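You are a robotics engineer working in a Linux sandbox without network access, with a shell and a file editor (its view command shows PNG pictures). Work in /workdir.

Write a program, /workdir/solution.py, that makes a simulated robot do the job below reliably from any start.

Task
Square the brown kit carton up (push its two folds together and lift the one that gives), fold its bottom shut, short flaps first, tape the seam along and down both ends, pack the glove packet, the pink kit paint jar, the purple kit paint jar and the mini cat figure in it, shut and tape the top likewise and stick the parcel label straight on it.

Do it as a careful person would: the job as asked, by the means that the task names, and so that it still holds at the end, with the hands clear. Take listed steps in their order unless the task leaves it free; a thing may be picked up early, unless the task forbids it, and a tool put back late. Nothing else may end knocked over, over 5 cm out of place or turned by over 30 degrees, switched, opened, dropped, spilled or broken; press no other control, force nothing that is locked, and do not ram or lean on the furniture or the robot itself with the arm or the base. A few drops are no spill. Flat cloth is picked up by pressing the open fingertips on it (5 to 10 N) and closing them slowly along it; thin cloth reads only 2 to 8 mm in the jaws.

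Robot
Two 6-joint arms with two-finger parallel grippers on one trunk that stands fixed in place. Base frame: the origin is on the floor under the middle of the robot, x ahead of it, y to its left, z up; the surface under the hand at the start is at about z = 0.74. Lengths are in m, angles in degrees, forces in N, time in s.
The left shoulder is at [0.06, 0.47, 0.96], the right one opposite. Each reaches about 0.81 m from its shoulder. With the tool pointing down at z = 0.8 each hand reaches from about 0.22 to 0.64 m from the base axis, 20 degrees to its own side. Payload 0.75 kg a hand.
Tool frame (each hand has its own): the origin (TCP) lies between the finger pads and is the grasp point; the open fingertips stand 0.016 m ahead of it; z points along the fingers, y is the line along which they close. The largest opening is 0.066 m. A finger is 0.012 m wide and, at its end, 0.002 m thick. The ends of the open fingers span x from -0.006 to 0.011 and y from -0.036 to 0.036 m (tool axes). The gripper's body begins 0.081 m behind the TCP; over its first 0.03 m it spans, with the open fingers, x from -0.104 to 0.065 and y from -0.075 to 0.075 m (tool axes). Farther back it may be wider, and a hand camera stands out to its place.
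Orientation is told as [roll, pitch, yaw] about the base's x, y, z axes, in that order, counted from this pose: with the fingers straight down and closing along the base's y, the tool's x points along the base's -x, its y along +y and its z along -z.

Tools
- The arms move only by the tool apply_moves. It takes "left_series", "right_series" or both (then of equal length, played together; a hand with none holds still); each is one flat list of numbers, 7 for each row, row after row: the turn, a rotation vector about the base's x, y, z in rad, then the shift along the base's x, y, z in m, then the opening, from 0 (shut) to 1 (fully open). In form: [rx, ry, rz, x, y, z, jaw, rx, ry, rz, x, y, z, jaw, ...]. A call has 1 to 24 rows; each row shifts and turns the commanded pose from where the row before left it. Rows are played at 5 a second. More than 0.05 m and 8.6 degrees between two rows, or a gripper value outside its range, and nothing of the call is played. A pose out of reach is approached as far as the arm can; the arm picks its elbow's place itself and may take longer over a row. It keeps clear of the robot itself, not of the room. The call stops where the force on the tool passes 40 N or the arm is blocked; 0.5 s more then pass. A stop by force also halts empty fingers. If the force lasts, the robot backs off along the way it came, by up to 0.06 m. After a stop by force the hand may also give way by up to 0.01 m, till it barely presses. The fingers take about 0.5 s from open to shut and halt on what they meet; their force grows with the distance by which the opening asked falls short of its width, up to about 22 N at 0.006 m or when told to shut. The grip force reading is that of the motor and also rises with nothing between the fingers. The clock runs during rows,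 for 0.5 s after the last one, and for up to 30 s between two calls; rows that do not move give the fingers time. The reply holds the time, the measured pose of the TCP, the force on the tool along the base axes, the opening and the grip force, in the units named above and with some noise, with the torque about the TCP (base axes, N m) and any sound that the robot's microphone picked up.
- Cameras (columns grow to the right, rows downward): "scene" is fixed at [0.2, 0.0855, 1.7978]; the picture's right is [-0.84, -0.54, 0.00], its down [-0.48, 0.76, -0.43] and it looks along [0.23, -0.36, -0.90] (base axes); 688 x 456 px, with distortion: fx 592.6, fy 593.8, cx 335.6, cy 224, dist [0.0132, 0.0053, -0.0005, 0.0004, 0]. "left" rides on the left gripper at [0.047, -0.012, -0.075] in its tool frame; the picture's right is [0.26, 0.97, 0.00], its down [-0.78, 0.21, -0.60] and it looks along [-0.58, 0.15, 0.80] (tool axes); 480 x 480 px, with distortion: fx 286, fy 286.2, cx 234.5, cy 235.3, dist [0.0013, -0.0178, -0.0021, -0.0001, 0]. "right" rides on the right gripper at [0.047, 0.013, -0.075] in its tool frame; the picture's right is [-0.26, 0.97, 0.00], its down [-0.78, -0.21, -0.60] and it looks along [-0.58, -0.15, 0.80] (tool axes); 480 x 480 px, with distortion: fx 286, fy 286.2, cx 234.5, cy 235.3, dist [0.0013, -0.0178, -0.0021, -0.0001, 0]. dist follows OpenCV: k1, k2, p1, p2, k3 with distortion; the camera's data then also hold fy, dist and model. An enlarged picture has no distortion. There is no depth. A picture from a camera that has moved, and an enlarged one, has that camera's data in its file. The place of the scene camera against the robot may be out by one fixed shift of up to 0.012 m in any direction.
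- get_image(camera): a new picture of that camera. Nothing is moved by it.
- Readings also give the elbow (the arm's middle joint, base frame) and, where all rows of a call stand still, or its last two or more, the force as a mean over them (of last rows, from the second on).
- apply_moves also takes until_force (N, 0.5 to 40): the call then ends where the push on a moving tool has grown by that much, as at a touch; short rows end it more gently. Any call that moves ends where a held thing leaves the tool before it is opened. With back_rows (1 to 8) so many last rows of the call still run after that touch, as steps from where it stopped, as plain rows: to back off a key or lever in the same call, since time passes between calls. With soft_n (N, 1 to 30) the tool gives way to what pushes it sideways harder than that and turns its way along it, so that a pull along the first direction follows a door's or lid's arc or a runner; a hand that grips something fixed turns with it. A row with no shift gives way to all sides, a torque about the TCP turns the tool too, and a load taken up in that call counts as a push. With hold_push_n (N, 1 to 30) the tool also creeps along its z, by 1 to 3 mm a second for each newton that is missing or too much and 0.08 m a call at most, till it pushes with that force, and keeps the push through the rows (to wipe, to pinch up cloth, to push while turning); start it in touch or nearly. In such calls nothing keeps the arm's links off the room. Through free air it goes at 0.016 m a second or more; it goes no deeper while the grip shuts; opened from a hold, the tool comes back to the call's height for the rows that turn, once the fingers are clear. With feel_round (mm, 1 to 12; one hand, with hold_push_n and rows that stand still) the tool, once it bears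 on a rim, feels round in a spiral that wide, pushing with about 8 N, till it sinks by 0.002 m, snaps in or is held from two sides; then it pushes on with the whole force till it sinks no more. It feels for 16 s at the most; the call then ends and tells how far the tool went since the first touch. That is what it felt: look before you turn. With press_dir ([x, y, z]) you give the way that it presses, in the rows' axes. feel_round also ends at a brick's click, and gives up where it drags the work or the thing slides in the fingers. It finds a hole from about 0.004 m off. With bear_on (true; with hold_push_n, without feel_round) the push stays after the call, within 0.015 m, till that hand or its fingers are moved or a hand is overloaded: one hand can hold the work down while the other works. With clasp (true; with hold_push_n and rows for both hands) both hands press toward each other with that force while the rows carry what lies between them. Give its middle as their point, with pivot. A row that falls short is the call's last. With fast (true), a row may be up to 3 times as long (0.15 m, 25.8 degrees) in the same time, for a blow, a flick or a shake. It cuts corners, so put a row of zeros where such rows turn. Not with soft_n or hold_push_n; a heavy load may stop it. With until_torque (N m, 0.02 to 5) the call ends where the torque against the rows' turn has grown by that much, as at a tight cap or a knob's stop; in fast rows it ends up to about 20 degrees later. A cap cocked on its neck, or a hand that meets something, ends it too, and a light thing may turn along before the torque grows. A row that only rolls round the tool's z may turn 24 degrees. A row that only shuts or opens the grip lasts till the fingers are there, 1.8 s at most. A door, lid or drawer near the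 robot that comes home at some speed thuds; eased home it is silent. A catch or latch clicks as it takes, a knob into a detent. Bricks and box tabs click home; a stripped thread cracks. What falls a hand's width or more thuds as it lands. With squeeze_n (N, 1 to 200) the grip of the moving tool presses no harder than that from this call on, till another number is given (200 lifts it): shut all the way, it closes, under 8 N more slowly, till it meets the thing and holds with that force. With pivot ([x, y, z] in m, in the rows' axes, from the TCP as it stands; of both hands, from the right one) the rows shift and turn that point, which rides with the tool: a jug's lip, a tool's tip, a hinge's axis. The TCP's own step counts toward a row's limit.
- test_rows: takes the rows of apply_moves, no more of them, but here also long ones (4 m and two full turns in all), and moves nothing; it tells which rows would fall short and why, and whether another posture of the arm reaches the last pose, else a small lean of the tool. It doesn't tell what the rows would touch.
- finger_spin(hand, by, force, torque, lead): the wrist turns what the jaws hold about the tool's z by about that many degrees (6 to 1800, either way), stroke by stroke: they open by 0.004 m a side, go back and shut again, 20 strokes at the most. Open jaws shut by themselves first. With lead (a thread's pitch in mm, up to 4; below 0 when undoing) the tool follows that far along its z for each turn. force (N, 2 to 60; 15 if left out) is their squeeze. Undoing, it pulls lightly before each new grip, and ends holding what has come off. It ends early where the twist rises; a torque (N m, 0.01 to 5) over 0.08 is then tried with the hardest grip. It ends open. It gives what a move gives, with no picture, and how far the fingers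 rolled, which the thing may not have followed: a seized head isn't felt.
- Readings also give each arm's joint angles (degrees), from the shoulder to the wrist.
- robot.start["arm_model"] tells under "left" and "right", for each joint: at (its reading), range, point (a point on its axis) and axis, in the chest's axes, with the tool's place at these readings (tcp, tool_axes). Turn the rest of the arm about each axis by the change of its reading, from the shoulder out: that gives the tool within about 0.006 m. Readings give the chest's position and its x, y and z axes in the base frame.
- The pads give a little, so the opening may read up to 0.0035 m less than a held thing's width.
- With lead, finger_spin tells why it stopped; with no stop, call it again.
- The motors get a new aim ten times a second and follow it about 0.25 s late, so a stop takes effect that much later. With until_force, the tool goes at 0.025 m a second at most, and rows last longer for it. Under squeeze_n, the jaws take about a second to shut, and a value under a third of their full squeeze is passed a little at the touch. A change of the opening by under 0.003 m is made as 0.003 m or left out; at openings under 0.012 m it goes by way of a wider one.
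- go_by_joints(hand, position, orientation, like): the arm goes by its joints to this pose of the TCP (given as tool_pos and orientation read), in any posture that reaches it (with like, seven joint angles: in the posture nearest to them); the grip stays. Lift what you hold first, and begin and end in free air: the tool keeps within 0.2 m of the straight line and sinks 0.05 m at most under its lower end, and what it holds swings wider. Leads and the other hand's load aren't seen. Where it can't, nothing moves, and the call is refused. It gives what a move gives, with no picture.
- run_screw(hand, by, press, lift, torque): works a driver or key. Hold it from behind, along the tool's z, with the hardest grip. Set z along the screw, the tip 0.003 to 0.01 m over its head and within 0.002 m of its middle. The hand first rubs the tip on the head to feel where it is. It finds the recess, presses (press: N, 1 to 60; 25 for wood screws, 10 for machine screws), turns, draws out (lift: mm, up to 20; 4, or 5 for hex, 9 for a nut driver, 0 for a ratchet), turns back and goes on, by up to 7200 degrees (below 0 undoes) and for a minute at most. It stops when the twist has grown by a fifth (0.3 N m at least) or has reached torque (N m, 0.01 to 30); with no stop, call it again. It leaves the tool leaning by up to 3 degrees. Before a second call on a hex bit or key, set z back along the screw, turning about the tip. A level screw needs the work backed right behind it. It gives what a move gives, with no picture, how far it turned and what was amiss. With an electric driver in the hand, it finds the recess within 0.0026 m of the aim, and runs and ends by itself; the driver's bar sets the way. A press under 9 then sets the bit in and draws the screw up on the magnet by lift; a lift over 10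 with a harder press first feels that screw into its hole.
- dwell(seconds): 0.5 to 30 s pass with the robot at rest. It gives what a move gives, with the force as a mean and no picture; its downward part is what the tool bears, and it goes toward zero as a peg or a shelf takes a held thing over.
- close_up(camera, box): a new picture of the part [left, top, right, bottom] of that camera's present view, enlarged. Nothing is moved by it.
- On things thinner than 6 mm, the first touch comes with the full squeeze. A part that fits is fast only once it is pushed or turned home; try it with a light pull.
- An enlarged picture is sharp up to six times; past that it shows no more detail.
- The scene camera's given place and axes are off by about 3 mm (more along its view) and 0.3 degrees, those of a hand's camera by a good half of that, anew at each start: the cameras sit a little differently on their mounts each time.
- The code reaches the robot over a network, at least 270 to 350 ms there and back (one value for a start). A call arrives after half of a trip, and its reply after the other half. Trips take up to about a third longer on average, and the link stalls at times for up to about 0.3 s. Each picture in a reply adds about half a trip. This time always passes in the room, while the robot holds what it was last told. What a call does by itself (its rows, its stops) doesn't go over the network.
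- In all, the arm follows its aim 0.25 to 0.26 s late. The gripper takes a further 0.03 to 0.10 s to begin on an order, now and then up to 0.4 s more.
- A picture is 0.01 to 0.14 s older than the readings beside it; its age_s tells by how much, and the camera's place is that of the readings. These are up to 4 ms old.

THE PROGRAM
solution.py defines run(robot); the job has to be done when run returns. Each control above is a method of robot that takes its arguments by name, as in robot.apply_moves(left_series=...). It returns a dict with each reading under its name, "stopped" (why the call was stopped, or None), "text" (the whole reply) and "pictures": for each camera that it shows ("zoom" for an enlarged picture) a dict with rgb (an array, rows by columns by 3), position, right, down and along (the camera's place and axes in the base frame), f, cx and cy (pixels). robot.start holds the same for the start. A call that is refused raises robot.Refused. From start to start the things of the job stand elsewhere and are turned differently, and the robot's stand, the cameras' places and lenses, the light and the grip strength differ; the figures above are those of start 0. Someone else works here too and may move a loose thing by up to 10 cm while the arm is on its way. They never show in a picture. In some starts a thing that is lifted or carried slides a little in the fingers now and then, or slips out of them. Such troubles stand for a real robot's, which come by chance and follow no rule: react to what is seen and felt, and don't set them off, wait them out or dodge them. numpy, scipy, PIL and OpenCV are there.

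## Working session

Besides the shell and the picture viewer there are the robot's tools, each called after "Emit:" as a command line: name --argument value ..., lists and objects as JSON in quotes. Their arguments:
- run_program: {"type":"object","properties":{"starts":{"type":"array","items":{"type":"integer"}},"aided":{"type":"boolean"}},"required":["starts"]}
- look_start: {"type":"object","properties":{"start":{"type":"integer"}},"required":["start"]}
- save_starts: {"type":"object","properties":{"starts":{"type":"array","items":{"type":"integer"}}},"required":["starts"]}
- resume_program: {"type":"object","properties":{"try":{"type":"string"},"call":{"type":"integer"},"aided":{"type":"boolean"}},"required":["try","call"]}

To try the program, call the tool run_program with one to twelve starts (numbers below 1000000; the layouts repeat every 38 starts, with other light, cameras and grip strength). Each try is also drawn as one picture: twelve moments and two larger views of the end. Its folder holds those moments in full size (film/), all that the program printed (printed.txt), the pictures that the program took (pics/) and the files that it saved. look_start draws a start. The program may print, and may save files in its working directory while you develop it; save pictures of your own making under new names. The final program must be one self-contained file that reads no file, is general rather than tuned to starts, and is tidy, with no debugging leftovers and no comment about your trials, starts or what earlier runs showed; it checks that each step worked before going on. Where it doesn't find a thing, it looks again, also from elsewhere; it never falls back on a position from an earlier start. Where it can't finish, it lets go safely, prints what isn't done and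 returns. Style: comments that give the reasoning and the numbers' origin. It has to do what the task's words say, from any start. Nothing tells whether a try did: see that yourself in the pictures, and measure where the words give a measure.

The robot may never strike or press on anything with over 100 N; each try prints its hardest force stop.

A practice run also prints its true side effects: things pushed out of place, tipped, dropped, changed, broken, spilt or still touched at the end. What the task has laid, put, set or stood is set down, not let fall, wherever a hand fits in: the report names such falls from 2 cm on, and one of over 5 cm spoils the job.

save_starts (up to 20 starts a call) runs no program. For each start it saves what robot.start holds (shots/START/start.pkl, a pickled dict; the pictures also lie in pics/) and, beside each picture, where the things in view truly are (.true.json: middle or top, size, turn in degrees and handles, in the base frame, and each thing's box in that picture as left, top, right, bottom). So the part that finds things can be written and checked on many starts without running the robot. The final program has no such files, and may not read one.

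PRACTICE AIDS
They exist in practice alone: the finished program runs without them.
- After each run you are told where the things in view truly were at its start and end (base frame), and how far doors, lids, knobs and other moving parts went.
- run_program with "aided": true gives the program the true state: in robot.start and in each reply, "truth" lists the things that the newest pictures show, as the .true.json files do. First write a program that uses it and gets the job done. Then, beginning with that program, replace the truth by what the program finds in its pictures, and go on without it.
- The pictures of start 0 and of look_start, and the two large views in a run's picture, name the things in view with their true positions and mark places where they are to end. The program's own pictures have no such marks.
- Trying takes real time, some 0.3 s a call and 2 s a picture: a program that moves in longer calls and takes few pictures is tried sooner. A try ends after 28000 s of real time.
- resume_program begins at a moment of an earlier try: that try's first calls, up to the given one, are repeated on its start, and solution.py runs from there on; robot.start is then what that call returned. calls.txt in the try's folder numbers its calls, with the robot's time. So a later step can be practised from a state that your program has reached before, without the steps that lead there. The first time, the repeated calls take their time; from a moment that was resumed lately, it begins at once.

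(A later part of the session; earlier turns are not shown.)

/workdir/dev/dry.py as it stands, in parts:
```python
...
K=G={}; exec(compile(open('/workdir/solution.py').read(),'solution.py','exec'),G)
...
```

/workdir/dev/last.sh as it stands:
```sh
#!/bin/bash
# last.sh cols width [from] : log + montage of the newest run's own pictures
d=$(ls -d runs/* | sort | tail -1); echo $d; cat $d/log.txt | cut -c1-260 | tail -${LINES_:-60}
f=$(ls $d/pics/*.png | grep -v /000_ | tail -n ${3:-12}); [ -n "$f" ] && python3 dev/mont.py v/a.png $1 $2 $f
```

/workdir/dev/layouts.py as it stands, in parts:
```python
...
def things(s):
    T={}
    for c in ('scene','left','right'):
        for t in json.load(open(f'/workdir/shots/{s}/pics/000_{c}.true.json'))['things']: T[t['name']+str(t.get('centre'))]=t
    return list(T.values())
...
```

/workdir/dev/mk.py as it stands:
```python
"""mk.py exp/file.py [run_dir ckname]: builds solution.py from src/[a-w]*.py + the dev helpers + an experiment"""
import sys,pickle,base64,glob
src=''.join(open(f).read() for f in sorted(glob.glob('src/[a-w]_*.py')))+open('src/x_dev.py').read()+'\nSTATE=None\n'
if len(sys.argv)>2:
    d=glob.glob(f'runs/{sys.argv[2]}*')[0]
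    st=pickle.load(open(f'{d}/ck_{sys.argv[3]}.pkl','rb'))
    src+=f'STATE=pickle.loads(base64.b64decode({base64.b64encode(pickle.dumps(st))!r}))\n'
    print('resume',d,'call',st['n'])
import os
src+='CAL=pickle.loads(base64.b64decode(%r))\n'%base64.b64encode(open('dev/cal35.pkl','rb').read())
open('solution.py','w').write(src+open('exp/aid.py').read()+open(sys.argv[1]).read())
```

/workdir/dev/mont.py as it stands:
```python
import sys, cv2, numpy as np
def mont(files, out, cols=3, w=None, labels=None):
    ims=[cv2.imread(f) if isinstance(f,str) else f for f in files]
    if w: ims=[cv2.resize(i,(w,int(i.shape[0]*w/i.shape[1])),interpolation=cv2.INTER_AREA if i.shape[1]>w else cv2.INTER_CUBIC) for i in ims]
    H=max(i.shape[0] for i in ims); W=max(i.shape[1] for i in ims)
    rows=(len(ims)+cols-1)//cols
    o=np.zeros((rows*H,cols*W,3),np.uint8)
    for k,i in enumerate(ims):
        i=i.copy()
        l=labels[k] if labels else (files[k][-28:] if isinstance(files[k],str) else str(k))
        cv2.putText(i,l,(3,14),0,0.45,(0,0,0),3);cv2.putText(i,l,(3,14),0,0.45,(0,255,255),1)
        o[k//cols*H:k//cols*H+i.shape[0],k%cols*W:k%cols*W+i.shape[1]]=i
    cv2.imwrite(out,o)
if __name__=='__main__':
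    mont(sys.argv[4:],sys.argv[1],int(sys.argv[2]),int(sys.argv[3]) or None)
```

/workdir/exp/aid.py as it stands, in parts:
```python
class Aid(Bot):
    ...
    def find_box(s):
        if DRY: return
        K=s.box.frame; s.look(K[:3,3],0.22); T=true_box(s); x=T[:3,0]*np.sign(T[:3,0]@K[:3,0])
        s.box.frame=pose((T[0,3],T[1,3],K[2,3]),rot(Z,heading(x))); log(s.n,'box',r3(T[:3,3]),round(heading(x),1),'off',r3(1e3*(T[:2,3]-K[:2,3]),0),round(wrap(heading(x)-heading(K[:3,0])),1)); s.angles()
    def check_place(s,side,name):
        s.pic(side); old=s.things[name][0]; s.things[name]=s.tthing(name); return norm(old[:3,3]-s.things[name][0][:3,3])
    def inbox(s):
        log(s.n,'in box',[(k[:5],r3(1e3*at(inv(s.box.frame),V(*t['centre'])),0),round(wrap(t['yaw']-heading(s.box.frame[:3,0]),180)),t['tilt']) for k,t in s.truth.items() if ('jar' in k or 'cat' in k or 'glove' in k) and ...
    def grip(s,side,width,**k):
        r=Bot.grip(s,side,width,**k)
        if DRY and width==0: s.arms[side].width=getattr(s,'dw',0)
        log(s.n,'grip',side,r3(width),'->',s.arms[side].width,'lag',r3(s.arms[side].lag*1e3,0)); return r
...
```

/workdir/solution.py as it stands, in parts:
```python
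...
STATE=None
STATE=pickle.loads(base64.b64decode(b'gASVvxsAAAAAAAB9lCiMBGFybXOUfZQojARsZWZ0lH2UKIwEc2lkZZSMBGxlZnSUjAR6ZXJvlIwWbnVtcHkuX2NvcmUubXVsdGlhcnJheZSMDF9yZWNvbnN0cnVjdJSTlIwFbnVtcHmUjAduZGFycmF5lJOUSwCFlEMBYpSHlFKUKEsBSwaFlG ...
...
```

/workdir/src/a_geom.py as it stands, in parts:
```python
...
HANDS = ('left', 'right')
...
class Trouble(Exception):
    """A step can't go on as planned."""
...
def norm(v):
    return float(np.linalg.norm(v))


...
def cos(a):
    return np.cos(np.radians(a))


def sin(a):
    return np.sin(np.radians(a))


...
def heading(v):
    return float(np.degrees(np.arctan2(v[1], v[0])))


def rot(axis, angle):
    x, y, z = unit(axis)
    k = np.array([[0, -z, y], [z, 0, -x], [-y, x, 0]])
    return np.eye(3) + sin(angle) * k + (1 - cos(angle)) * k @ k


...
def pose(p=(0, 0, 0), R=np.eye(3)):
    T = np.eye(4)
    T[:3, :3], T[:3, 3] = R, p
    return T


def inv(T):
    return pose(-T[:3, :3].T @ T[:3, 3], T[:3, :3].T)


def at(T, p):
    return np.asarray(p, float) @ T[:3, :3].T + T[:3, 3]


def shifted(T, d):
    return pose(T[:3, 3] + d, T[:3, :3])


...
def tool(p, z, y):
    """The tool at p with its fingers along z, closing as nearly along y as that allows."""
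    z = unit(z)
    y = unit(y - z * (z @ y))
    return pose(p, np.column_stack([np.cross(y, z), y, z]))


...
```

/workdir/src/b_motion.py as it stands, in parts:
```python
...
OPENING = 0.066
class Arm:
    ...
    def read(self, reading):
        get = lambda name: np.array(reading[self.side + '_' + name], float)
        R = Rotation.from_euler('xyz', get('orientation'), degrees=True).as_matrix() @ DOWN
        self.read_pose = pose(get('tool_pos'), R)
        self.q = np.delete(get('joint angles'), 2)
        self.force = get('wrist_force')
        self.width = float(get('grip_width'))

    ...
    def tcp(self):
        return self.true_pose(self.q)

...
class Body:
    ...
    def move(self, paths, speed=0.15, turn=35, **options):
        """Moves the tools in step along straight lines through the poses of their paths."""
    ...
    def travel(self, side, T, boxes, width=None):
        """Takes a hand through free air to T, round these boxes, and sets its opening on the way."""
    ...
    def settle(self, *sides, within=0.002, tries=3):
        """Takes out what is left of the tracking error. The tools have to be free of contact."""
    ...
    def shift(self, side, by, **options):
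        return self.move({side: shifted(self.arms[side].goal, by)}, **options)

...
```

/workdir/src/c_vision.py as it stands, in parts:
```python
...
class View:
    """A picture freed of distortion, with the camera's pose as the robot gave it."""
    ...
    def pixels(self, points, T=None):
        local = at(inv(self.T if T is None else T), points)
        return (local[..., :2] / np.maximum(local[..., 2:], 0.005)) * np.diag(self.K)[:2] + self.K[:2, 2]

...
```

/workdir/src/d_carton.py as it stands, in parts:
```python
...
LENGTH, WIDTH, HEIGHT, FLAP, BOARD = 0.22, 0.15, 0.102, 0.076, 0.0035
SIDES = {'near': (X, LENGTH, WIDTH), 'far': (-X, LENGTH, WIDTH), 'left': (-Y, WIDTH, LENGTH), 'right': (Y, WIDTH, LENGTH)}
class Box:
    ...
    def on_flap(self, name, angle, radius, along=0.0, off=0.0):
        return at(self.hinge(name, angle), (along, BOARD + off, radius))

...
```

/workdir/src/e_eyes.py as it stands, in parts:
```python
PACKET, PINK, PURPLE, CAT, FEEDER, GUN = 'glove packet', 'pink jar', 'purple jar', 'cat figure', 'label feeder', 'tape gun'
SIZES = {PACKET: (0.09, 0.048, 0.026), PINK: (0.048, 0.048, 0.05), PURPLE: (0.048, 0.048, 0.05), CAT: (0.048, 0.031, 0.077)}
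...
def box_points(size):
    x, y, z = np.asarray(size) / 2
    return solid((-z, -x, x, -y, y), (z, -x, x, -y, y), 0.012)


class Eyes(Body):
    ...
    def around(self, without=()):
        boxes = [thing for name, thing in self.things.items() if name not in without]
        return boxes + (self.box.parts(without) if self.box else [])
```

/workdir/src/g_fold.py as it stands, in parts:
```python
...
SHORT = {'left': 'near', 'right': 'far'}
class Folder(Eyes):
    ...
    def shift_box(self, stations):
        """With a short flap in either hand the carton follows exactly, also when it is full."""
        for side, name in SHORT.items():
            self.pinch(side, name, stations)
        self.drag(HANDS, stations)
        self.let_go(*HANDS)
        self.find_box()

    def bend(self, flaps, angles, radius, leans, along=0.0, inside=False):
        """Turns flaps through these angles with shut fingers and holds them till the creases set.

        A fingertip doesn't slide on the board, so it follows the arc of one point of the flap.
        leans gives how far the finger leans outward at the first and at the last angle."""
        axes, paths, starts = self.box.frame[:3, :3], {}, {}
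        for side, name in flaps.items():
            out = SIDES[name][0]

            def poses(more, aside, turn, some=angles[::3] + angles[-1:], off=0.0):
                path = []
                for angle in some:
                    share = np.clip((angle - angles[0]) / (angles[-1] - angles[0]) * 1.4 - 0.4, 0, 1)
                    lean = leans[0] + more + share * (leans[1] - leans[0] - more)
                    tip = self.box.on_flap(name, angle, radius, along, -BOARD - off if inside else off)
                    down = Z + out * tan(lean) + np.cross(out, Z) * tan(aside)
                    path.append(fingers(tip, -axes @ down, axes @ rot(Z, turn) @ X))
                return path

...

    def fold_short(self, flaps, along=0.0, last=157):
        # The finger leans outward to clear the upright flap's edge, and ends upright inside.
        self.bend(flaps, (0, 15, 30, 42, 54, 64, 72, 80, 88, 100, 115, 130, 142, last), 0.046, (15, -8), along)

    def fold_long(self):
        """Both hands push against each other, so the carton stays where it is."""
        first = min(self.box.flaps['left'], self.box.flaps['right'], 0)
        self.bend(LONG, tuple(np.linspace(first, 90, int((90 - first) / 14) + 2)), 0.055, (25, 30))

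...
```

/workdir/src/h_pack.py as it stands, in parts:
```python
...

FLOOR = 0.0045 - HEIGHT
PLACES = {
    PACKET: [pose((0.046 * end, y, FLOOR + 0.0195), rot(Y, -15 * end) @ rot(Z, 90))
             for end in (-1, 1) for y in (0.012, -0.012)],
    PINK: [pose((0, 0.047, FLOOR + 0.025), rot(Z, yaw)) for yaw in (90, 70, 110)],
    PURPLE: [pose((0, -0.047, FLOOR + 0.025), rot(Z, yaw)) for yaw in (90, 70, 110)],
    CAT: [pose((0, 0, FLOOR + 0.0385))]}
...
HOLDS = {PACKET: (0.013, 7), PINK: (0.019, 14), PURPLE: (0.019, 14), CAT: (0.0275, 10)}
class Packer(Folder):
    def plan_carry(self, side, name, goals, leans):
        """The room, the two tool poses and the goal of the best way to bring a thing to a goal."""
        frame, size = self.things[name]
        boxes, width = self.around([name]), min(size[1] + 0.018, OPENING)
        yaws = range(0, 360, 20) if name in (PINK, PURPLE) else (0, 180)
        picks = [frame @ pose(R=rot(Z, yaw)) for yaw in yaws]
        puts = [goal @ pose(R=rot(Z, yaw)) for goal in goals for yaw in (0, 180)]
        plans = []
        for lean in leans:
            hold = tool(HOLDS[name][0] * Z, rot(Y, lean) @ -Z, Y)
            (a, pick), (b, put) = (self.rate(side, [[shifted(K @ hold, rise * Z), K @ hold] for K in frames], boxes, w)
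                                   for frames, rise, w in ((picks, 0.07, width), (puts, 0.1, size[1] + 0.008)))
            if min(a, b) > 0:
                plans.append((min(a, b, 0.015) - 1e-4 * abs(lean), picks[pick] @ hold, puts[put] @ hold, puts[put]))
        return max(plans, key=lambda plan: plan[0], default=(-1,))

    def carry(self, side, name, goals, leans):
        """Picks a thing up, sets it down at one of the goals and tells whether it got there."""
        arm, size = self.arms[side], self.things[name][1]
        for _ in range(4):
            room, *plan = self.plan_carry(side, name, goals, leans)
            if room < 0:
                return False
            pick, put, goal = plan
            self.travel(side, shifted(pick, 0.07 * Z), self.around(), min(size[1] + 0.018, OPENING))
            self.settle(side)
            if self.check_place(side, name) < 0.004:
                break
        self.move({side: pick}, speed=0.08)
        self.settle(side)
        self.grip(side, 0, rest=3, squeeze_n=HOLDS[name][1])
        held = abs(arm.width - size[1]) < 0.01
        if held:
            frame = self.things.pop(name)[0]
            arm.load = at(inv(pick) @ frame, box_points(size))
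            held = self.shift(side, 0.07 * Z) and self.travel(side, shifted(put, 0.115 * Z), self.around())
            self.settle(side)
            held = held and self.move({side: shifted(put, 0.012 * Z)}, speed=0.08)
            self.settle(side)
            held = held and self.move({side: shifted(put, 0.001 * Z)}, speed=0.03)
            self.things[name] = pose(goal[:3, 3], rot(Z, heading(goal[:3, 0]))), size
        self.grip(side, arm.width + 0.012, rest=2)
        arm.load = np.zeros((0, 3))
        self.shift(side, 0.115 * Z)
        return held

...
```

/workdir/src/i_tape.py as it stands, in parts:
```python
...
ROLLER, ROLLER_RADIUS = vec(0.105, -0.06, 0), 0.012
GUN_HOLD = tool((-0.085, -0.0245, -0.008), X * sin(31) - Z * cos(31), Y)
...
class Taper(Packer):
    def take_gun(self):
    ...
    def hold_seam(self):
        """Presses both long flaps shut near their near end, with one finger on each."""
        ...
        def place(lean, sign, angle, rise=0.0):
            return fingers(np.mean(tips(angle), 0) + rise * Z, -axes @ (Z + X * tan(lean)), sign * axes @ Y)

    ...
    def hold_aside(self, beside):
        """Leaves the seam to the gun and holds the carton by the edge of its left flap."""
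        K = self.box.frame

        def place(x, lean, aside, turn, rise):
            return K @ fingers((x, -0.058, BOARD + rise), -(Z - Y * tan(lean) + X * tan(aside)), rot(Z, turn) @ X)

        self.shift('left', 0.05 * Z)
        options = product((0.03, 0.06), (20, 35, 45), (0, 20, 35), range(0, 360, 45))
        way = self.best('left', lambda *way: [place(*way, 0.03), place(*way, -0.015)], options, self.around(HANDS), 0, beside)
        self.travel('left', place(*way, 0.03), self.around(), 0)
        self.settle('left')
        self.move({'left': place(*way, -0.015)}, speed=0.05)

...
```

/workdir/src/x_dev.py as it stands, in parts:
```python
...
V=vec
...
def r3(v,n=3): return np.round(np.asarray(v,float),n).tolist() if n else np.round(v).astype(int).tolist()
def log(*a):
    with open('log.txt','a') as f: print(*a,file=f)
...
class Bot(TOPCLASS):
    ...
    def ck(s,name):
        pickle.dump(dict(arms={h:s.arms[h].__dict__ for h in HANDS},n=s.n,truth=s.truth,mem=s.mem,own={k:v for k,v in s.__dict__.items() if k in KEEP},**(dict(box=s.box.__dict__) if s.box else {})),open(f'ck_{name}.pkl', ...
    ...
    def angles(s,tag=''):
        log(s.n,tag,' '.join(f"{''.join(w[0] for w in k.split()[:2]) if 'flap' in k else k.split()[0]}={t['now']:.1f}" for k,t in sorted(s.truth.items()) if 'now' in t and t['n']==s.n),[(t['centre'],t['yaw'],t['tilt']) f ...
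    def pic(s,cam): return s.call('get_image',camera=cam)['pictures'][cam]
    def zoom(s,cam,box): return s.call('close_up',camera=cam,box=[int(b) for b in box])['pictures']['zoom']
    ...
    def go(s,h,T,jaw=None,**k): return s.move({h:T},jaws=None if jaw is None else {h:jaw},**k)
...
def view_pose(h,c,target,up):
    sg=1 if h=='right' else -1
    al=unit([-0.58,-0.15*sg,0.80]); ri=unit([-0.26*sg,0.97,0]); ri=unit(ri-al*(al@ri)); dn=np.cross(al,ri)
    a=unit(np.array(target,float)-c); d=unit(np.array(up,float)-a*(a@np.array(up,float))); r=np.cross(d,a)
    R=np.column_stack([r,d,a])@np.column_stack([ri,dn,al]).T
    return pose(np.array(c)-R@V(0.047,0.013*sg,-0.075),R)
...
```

View /workdir/v/a.png

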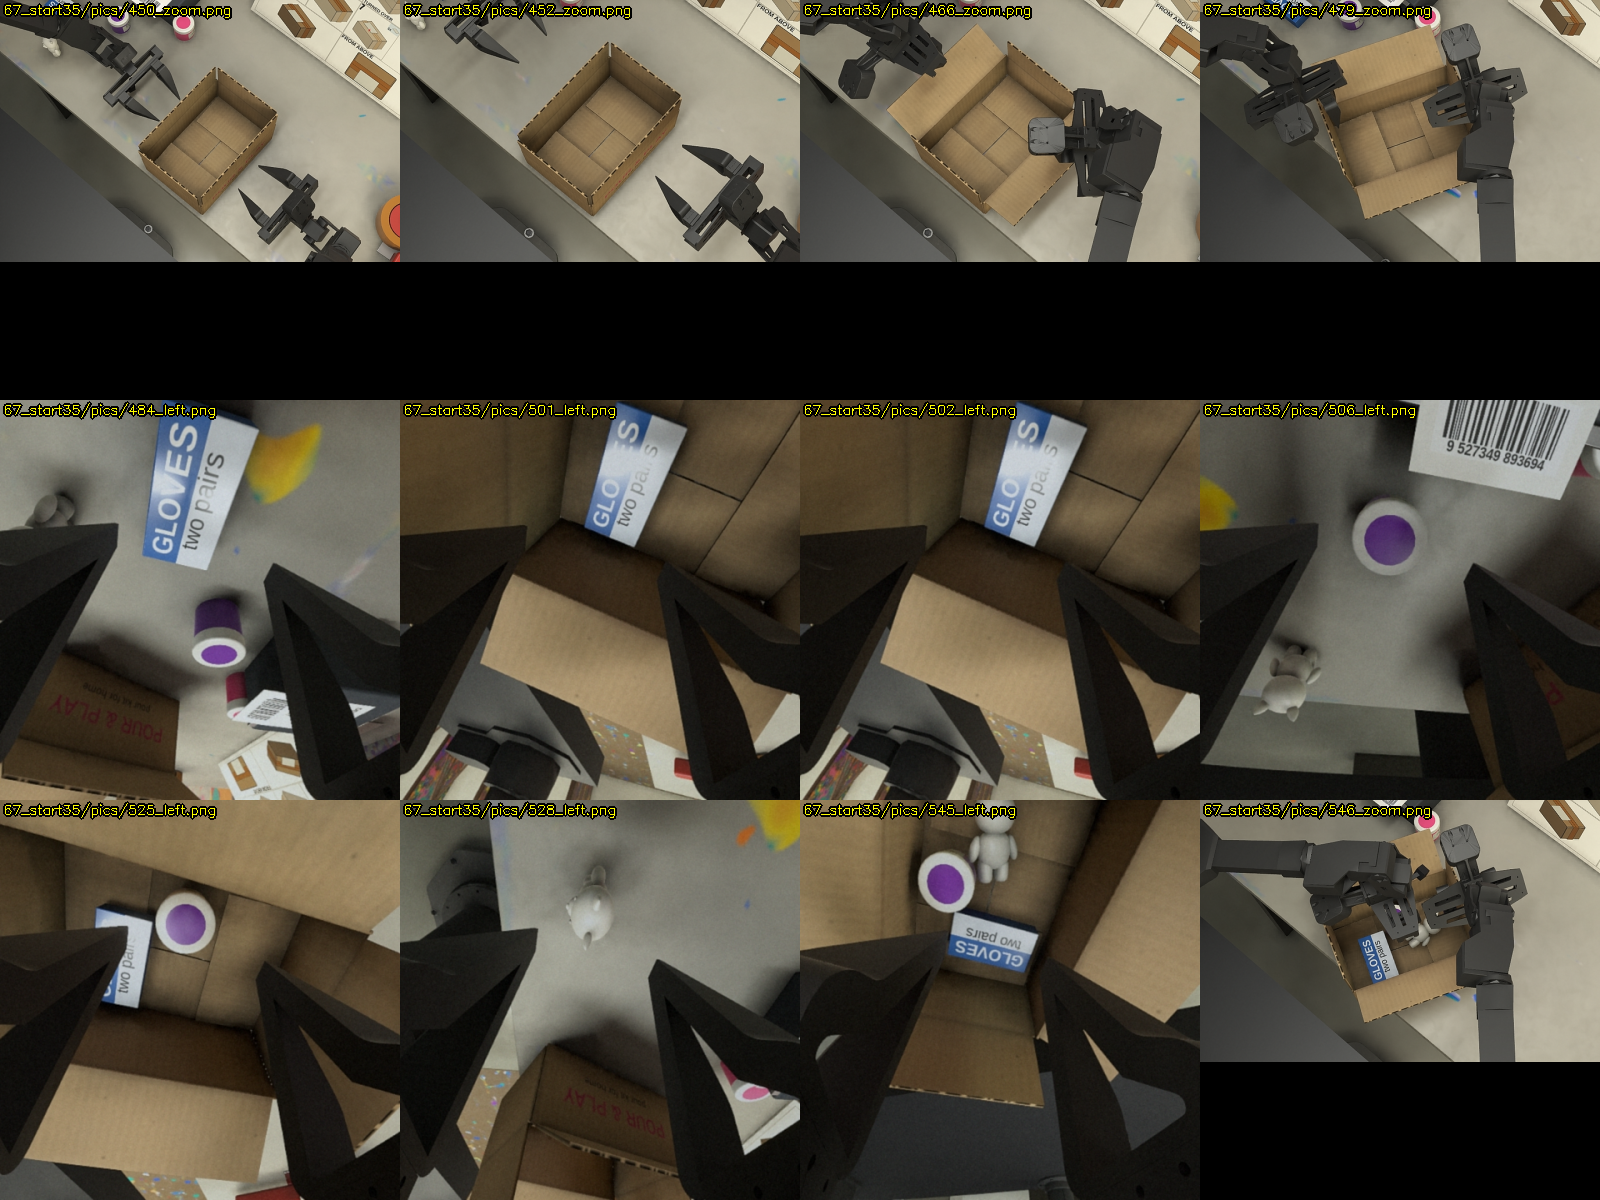

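```bash
cd /workdir; sed -i 's/^FLOOR = 0.0045 - HEIGHT/FLOOR = -HEIGHT - 0.0005  # in the middle; the short flaps raise it by a board at the ends/; s/FLOOR + 0.0195)/FLOOR + BOARD + 0.0195)/' src/h_pack.py
cat > exp/e39.py <<'E'
def run(robot):
    b=Aid(robot,STATE); a=b.left; name=CAT
    def cat(tag,pic=True):
        if pic: b.pic('left')
        t=b.truth['mini cat figure']; log(b.n,tag,'cat in tool',r3(1e3*at(inv(a.tcp),V(*t['centre'])),0),t['centre'],t['yaw'],t['tilt'],t['foot_top_z'],'lag',r3(a.lag*1e3,0),a.width)
    C=b.things[CAT][0][:3,3]
    for h in (150,60):
        b.travel('left',view_pose('left',C+rot(Z,h+90)@X*0.0+V(0.0,0,0)+0.16*(rot(Z,h)@X)*cos(45)+0.16*Z*sin(45),C,Z),b.around(),0.066); p=b.pic('left'); u=View(p).pixels(C); b.zoom('left',[u[0]-90,u[1]-90,u[0]+90,u[1]+90])
    room,pick,put,goal=b.plan_carry('left',name,[b.box.frame@p for p in PLACES[name]],(0,8,-8))
    b.travel('left',shifted(pick,0.07*Z),b.around(),0.06); b.settle('left'); b.go('left',pick,speed=0.08); b.settle('left'); cat('at')
    b.grip('left',0,rest=3,squeeze_n=10); cat('shut'); b.things.pop(CAT); b.shift('left',0.07*Z); cat('up')
    b.travel('left',shifted(put,0.115*Z),b.around()); b.settle('left'); b.go('left',shifted(put,0.012*Z),speed=0.08); b.settle('left'); cat('over'); b.ck('over')
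    b.go('left',shifted(put,-0.002*Z),speed=0.03); cat('down'); b.grip('left',0.042,rest=2); cat('open'); b.shift('left',0.006*Z); b.grip('left',0.062,rest=1); cat('wide'); b.shift('left',0.11*Z); cat('away'); b.things[CAT]=goal,SIZES[CAT]; b.ck('cat')
E
python3 dev/mk.py exp/e39.py 067 purple && python3 dev/dry.py 35
```

```text
resume runs/067_start35 call 440
dry ok 27 calls 108 rows 0 bad
```

Emit:
resume_program --try "runs/067_start35" --call 440 --aided true

```text
start 35: the program ran to its end; ended at 891 s after 34 calls; force stops 1, the hardest at 40 N; side effects: kit carton is still touched; kit carton right top is still touched; pk purple is still touched; mini cat figure was let fall 5 cm into its place; picture: runs/068_start35/film.png
truly, at the start (base frame, m): brown kit carton middle [0.474, -0.105, 0.742], turned -90.0 degrees; glove packet middle [0.44, 0.348, 0.753], turned 91.0 degrees; brown kit carton inside top [0.429, -0.105, 0.818], turned -90.0 degrees; kit paint jar middle [0.566, 0.042, 0.765], turned 7.0 degrees; kit paint jar middle [0.497, 0.235, 0.765], turned 35.0 degrees; mini cat figure middle [0.352, 0.304, 0.778], turned -99.0 degrees; parcel label middle [0.594, 0.195, 0.815], turned -90.0 degrees; brown kit carton left bottom flap middle [0.389, -0.07, 0.748], turned to 0.0 degrees (shut 90.0, open 0.0); brown kit carton front bottom flap middle [0.385, -0.105, 0.742], turned to 0.0 degrees (shut 90.0, open 0.0); label feeder middle [0.62, 0.195, 0.777], turned -90.0 degrees; brown kit carton back bottom flap middle [0.385, -0.255, 0.751], turned to 0.0 degrees (shut 90.0, open 0.0); brown kit carton left wall middle [0.474, -0.07, 0.748], turned to 2.0 degrees (shut 90.0, open 0.0); brown kit carton back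 wall middle [0.474, -0.255, 0.751], turned to 178.0 degrees (shut 90.0, open 0.0); brown kit carton left top flap middle [0.559, -0.07, 0.748], turned to 0.0 degrees (shut 90.0, open 0.0)
truly, at the end (base frame, m): brown kit carton middle [0.362, -0.072, 0.898], turned 161.0 degrees; glove packet middle [0.318, 0.004, 0.868], turned 83.0 degrees; brown kit carton inside top [0.387, 0.001, 0.855], turned 161.0 degrees; kit paint jar middle [0.577, 0.111, 0.765], turned 39.0 degrees; kit paint jar middle [0.41, 0.047, 0.876], turned 108.0 degrees; mini cat figure middle [0.37, 0.044, 0.865], turned 177.0 degrees; parcel label middle [0.594, 0.195, 0.815], turned -90.0 degrees; brown kit carton left top flap middle [0.491, -0.038, 0.983], turned to -0.8 degrees (shut 90.0, open 0.0); brown kit carton back bottom flap middle [0.394, 0.04, 0.85], turned to 89.7 degrees (shut 90.0, open 0.0); brown kit carton front bottom flap middle [0.374, -0.035, 0.848], turned to 89.8 degrees (shut 90.0, open 0.0); brown kit carton back wall middle [0.407, 0.075, 0.901], turned to 92.3 degrees (shut 90.0, open 0.0); brown kit carton left bottom flap middle [0.453, -0.023, 0.852], turned to 89.7 degrees (shut 90.0, open 0.0); brown kit carton right bottom flap middle [0.315, 0.028, 0.854], turned to 89.7 degrees (shut 90.0, open 0.0); brown kit carton left wall middle [0.49, -0.036, 0.898], turned to 87.6 degrees (shut 90.0, open 0.0); brown kit carton right wall middle [0.279, 0.039, 0.901], turned to 87.6 degrees (shut 90.0, open 0.0); brown kit carton front top flap middle [0.351, -0.104, 0.968], turned to -58.5 degrees (shut 90.0, open 0.0)
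truly, parts that move: brown kit carton left bottom flap turns from 90 (shut) to 0 (open) degrees: 0 at the start, 0 to 89.7 on the way, 89.7 at the end; brown kit carton front bottom flap turns from 90 (shut) to 0 (open) degrees: 0 at the start, 0 to 89.9 on the way, 89.8 at the end; brown kit carton back bottom flap turns from 90 (shut) to 0 (open) degrees: 0 at the start, 0 to 89.8 on the way, 89.7 at the end; brown kit carton left wall turns from 90 (shut) to 0 (open) degrees: 2 at the start, 2 to 87.6 on the way, 87.6 at the end; brown kit carton back wall turns from 90 (shut) to 0 (open) degrees: 178 at the start, 92.3 to 178 on the way, 92.3 at the end; brown kit carton left top flap turns from 90 (shut) to 0 (open) degrees: 0 at the start, -0.8 to 1.1 on the way, -0.8 at the end; brown kit carton front top flap turns from 90 (shut) to 0 (open) degrees: 0.4 at the start, -100.4 to 0.4 on the way, -58.5 at the end; brown kit carton back top flap turns from 90 (shut) to 0 (open) degrees: 0.2 at the start, -102.5 to 0.2 on the way, -60.4 at the end
```

```bash
cd /workdir; dev/last.sh 6 280 12
```

```text
runs/068_start35
447 plan cat figure 0.002 [0.377, -0.006, 0.782] lean 0 [28, 15, 125, 3, 38, -73] [56, 53, 52, 3, 72, -156]
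452 at cat in tool [0, 1, 27] [0.352, 0.304, 0.778] -99.0 0 [0.74, 0.817] lag [-1, 0, -1] 0.0589
453 grip left 0.0 -> 0.0302 lag [-1, -1, -1]
454 shut cat in tool [1, 2, 26] [0.353, 0.303, 0.779] -99.0 2 [0.74, 0.818] lag [-1, -1, -1] 0.0302
456 up cat in tool [0, 2, 25] [0.354, 0.301, 0.848] -99.0 2 [0.809, 0.887] lag [0, -3, -2] 0.0302
464 apply_moves !! stopped in row 1 (left hand): the force on the tool passed its limit at 40 N (the readings are from after the stop); the commanded pose is now the measured one []
465 over cat in tool [-19, -17, 54] [0.368, 0.013, 0.776] -164.0 48 [0.732, 0.819] lag [0, 0, 0] 0.0357
CK over 465
467 down cat in tool [-30, -13, 17] [0.36, 0.037, 0.758] 180.0 81 [0.733, 0.782] lag [3, 17, -33] 0.0
468 grip left 0.042 -> 0.0214 lag [2, 18, -36]
469 open cat in tool [-32, -28, 15] [0.364, 0.052, 0.757] 176.0 80 [0.735, 0.778] lag [2, 18, -36] 0.0214
471 grip left 0.062 -> 0.0216 lag [3, 20, -39]
472 wide cat in tool [-32, -28, 16] [0.365, 0.054, 0.76] 176.0 80 [0.738, 0.782] lag [3, 20, -39] 0.0216
474 away cat in tool [-33, -27, 15] [0.37, 0.044, 0.864] 177.0 79 [0.842, 0.887] lag [10, 11, -47] 0.0216
CK cat 474
```

View /workdir/v/a.png

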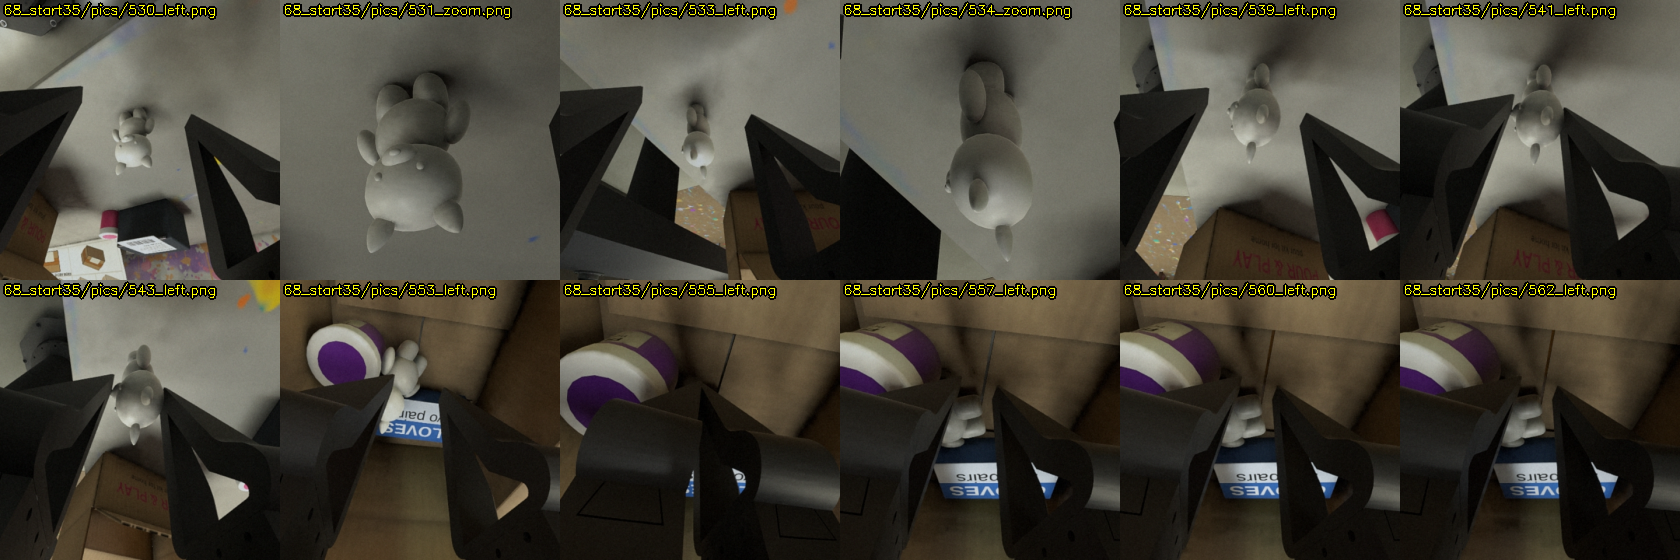

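```bash
cd /workdir
python3 - <<'E'
s=open('src/h_pack.py').read()
a=s.index("    def carry(")
s=s[:a].replace("if min(a, b) > 0:","if min(a, b) > 0.004:")+'''    def descend(self, side, T, speed=0.08):
        """Goes straight to T from a settled pose, and tells whether nothing was in the way."""
        free = self.move({side: T}, speed=speed) and norm(self.arms[side].lag) < 0.009
        if free:
            self.settle(side, tries=2)
        return free

    def carry(self, side, name, goals, leans):
        """Picks a thing up, sets it down at one of the goals and tells whether it got there."""
        arm, size = self.arms[side], self.things[name][1]
        for _ in range(4):
            room, *plan = self.plan_carry(side, name, goals, leans)
            if room < 0:
                return False
            pick, put, goal = plan
            self.travel(side, shifted(pick, 0.07 * Z), self.around(), min(size[1] + 0.018, OPENING))
            self.settle(side)
            if self.check_place(side, name) < 0.004:
                break
        held = self.descend(side, pick)
        if held:
            self.grip(side, 0, rest=3, squeeze_n=HOLDS[name][1])
            held = abs(arm.width - size[1]) < 0.01
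        if held:
            frame = self.things.pop(name)[0]
            arm.load = at(inv(pick) @ frame, box_points(size))
            held = self.shift(side, 0.07 * Z) and self.travel(side, shifted(put, 0.115 * Z), self.around())
            self.settle(side)
            held = held and self.descend(side, shifted(put, 0.01 * Z))
            held = held and self.move({side: shifted(put, -0.001 * Z)}, speed=0.03)
            self.things[name] = pose(goal[:3, 3], rot(Z, heading(goal[:3, 0]))), size
        # The fingers open wide only when they are over the neighbours, before the hand goes up.
        self.grip(side, arm.width + 0.011, rest=2)
        self.shift(side, 0.007 * Z)
        self.grip(side, min(arm.width + 0.02, OPENING))
        arm.load = np.zeros((0, 3))
        self.shift(side, 0.11 * Z)
        return held

    def pack(self):
        for name, places in PLACES.items():
            self.carry('left', name, [self.box.frame @ place for place in places], (0, 8, -8, 16, -16, 24, -24))
            self.things.pop(name)


'''
open('src/h_pack.py','w').write(s)
s=open('src/i_tape.py').read().rstrip('\n')+'''

    def lay(self, face, along, slope, press, cells, step=0.01):
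        """Rolls on until the tape has been heard to unroll for that many lengths of 2 cm. Where it
        stays silent for longer than that, the roller goes back and presses harder."""
        quiet = 0
        while cells > 0:
            rips = self.roll(face, along, slope, -press)
            cells, quiet = cells - rips, 0 if rips else quiet + 1
            along += step
            if quiet > 5:
                along, press, quiet = along - 7 * step, press + 0.004, 0
                if press > 0.04:
                    raise Trouble('the tape does not stick')
        return along - step, press


'''
open('src/i_tape.py','w').write(s)
E
cat >> exp/aid.py <<'E'
    def roll(s,face,along,slope,off):
        r=Bot.roll(s,face,along,slope,off); t=s.truth['red tape gun']; G=s.right.tcp@inv(GUN_HOLD); K=inv(s.box.frame)
        c=at(inv(G),V(*t['centre']))+V(0.0365,0.009,0); h=at(inv(G),V(*t['handles'][0]))
        log(s.n,r3([along*1e3,slope,off*1e3],0),'RIP'*r,'rol',r3(1e3*at(K@G,ROLLER),0),'ex',r3(K[:3,:3]@s.extra*1e3,0),'c',r3(c*1e3,0),'h',r3(h*1e3,0),'q6',r3(s.right.q[5]-s.right.aim[5],1),'L',r3(K[:3,:3]@s.left.lag*1e3,0)); return r
E
cat > exp/e40.py <<'E'
def run(robot):
    b=Aid(robot,STATE); b.things.pop(PACKET); b.things.pop(PURPLE)
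    b.carry('left',CAT,[b.box.frame@p for p in PLACES[CAT]],(0,8,-8,16,-16,24,-24)); b.things.pop(CAT); b.pic('left'); b.inbox(); b.ck('cat')
    b.shift_box([pose((0.39,-0.11,0.8455),rot(Z,138))]); b.inbox(); b.ck('atT')
    b.fold_short(SHORT,last=152); b.find_box(); b.inbox(); b.ck('shorts')
    b.fold_long(); b.find_box(); b.ck('long')
    b.take_gun(); b.hold_seam(); b.find_box(); b.ck('held')
E
python3 dev/mk.py exp/e40.py 067 purple && time python3 dev/dry.py 35; grep -E "best|plan" /tmp/dry/log.txt | cut -c1-200
```

```text
resume runs/067_start35 call 440
call 63 right BAD [0.448, -0.537, 0.788] from [-16, 25, 132, 115, 13, -141] to [-16, 19, 132, 88, 12, -114]
call 63 right BAD [0.447, -0.538, 0.817] from [-16, 19, 132, 88, 12, -114] to [-16, 14, 132, 60, 13, -85]
440 plan cat figure 0.007 [0.377, -0.006, 0.782] lean 24 [14, 15, 129, 42, 38, -119] [60, 40, 82, -17, 37, 42]
454 best left (0, 12, -1) 0.03 [66, 17, 89, -5, 63, -53]
457 best right (-24, 0, -1) 0.03 [43, 32, 67, 5, 59, -25]
465 best left (0, 15, 90) 0.005 [61, 24, 89, 15, 46, -171]
465 best right (0, 15, 0) 0.013 [25, 30, 79, 18, 65, -38]
483 best left (10, -30, 180) 0.022 [33, 45, 63, 47, 54, -114]
483 best right (0, -15, 270) 0.026 [35, -9, 142, 35, 33, 45]Traceback (most recent call last):
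  File "/workdir/dev/dry.py", line 40, in <module>
    r=Robot(); G['run'](r); print('dry ok',r.n,'calls',r.rows,'rows',r.bad,'bad')
               ~~~~~~~~^^^
  File "solution.py", line 1140, in run
    b.take_gun(); b.hold_seam(); b.find_box(); b.ck('held')
                  ~~~~~~~~~~~^^
  File "solution.py", line 883, in hold_seam
    way = self.best('left', lambda *way: [place(*way, 50, 0.03), place(*way, 90, -0.015)],
                    product((30, 40, 46), (1, -1)), self.around(HANDS), 0.05)
  File "solution.py", line 984, in best
    o=TOPCLASS.best(s,side,make,*a,**k); log(s.n,'best',side,o,r3(s.found[0]),r3(s.arms[side].joints_for(make(*o)[0],bent=True),0)); return o
  File "solution.py", line 458, in best
    raise Trouble(f'the {side} hand has no room at {np.round(make(*options[0])[-1][:3, 3], 2)}')
Trouble: the left hand has no room at [ 0.34 -0.06  0.85]

real	0m2.862s
user	0m2.803s
sys	0m0.073s
```

```bash
cd /workdir; python3 - <<'E'
s=open('src/i_tape.py').read()
s=s.replace("[place(*way, 50, 0.03), place(*way, 90, -0.015)],","[place(*way, 50, 0.03), place(*way, 90)],").replace("product((30, 40, 46), (1, -1)), self.around(HANDS), 0.05)","product((30, 40, 46), (1, -1)), self.around(SIDES), 0.05)")
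s=s.replace("[place(*way, 0.03), place(*way, -0.015)], options, self.around(HANDS), 0, beside)","[place(*way, 0.03), place(*way, 0.005)], options, self.around(SIDES), 0, beside)")
open('src/i_tape.py','w').write(s)
s=open('src/g_fold.py').read()
s=s.replace("self.box.on_flap(name, angle, radius, along, -BOARD - off if inside else off)","self.box.on_flap(name, angle, radius, np.cross(out, Z) @ along, -BOARD * inside)")
s=s.replace("def poses(more, aside, turn, some=angles[::3] + angles[-1:], off=0.0):","def poses(more, aside, turn, some=angles[::3] + angles[-1:]):")
s=s.replace("along=0.0, inside=False","along=0 * X, inside=False").replace("along=0.0, last=157","along=0 * X, last=157").replace("0.055, (25, 30))","0.055, (25, 30), 0.04 * X)")
open('src/g_fold.py','w').write(s)
E
cat > exp/e40.py <<'E'
def run(robot):
    b=Aid(robot,STATE); b.things.pop(PACKET); b.things.pop(PURPLE)
    b.carry('left',CAT,[b.box.frame@p for p in PLACES[CAT]],(0,8,-8,16,-16,24,-24)); b.things.pop(CAT); b.pic('left'); b.inbox(); b.ck('cat')
    b.shift_box([pose((0.39,-0.13,0.8455),rot(Z,138))]); b.inbox(); b.ck('atT')
    b.travel('left',tool((0.3,0.2,1.02),-Z,Y),b.around())
    b.fold_short({'right':'near'},last=152); b.find_box(); b.fold_short({'right':'far'},last=152); b.find_box(); b.inbox(); b.ck('shorts')
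    b.fold_long(); b.find_box(); b.ck('long')
    b.take_gun(); b.hold_seam(); b.find_box(); b.ck('held')
E
python3 dev/mk.py exp/e40.py 067 purple && time python3 dev/dry.py 35; grep -E "best|plan" /tmp/dry/log.txt | cut -c1-200
```

```text
resume runs/067_start35 call 440
call 79 right BAD [0.448, -0.537, 0.788] from [-16, 25, 132, 115, 13, -141] to [-16, 19, 132, 88, 12, -114]
call 79 right BAD [0.447, -0.538, 0.817] from [-16, 19, 132, 88, 12, -114] to [-16, 14, 132, 60, 13, -85]
dry ok 86 calls 316 rows 2 bad
440 plan cat figure 0.007 [0.377, -0.006, 0.782] lean 24 [14, 15, 129, 42, 38, -119] [60, 40, 82, -17, 37, 42]
454 best left (0, 12, -1) 0.028 [66, 17, 89, -5, 63, -53]
457 best right (-24, 0, -1) 0.03 [43, 32, 67, 5, 59, -25]
466 best right (0, 0, 0) 0.014 [70, 36, 68, -18, 83, 20]
483 best right (0, 0, 0) 0.014 [25, 39, 63, 10, 85, -30]
500 best left (0, -30, 315) 0.006 [37, 36, 76, 39, 43, 15]
500 best right (0, -30, 315) 0.006 [29, -6, 143, 51, 45, -17]
520 best left (30, -1) 0.03 [67, 37, 64, -13, 50, 29]
real	0m2.536s
user	0m2.650s
sys	0m0.051s
```

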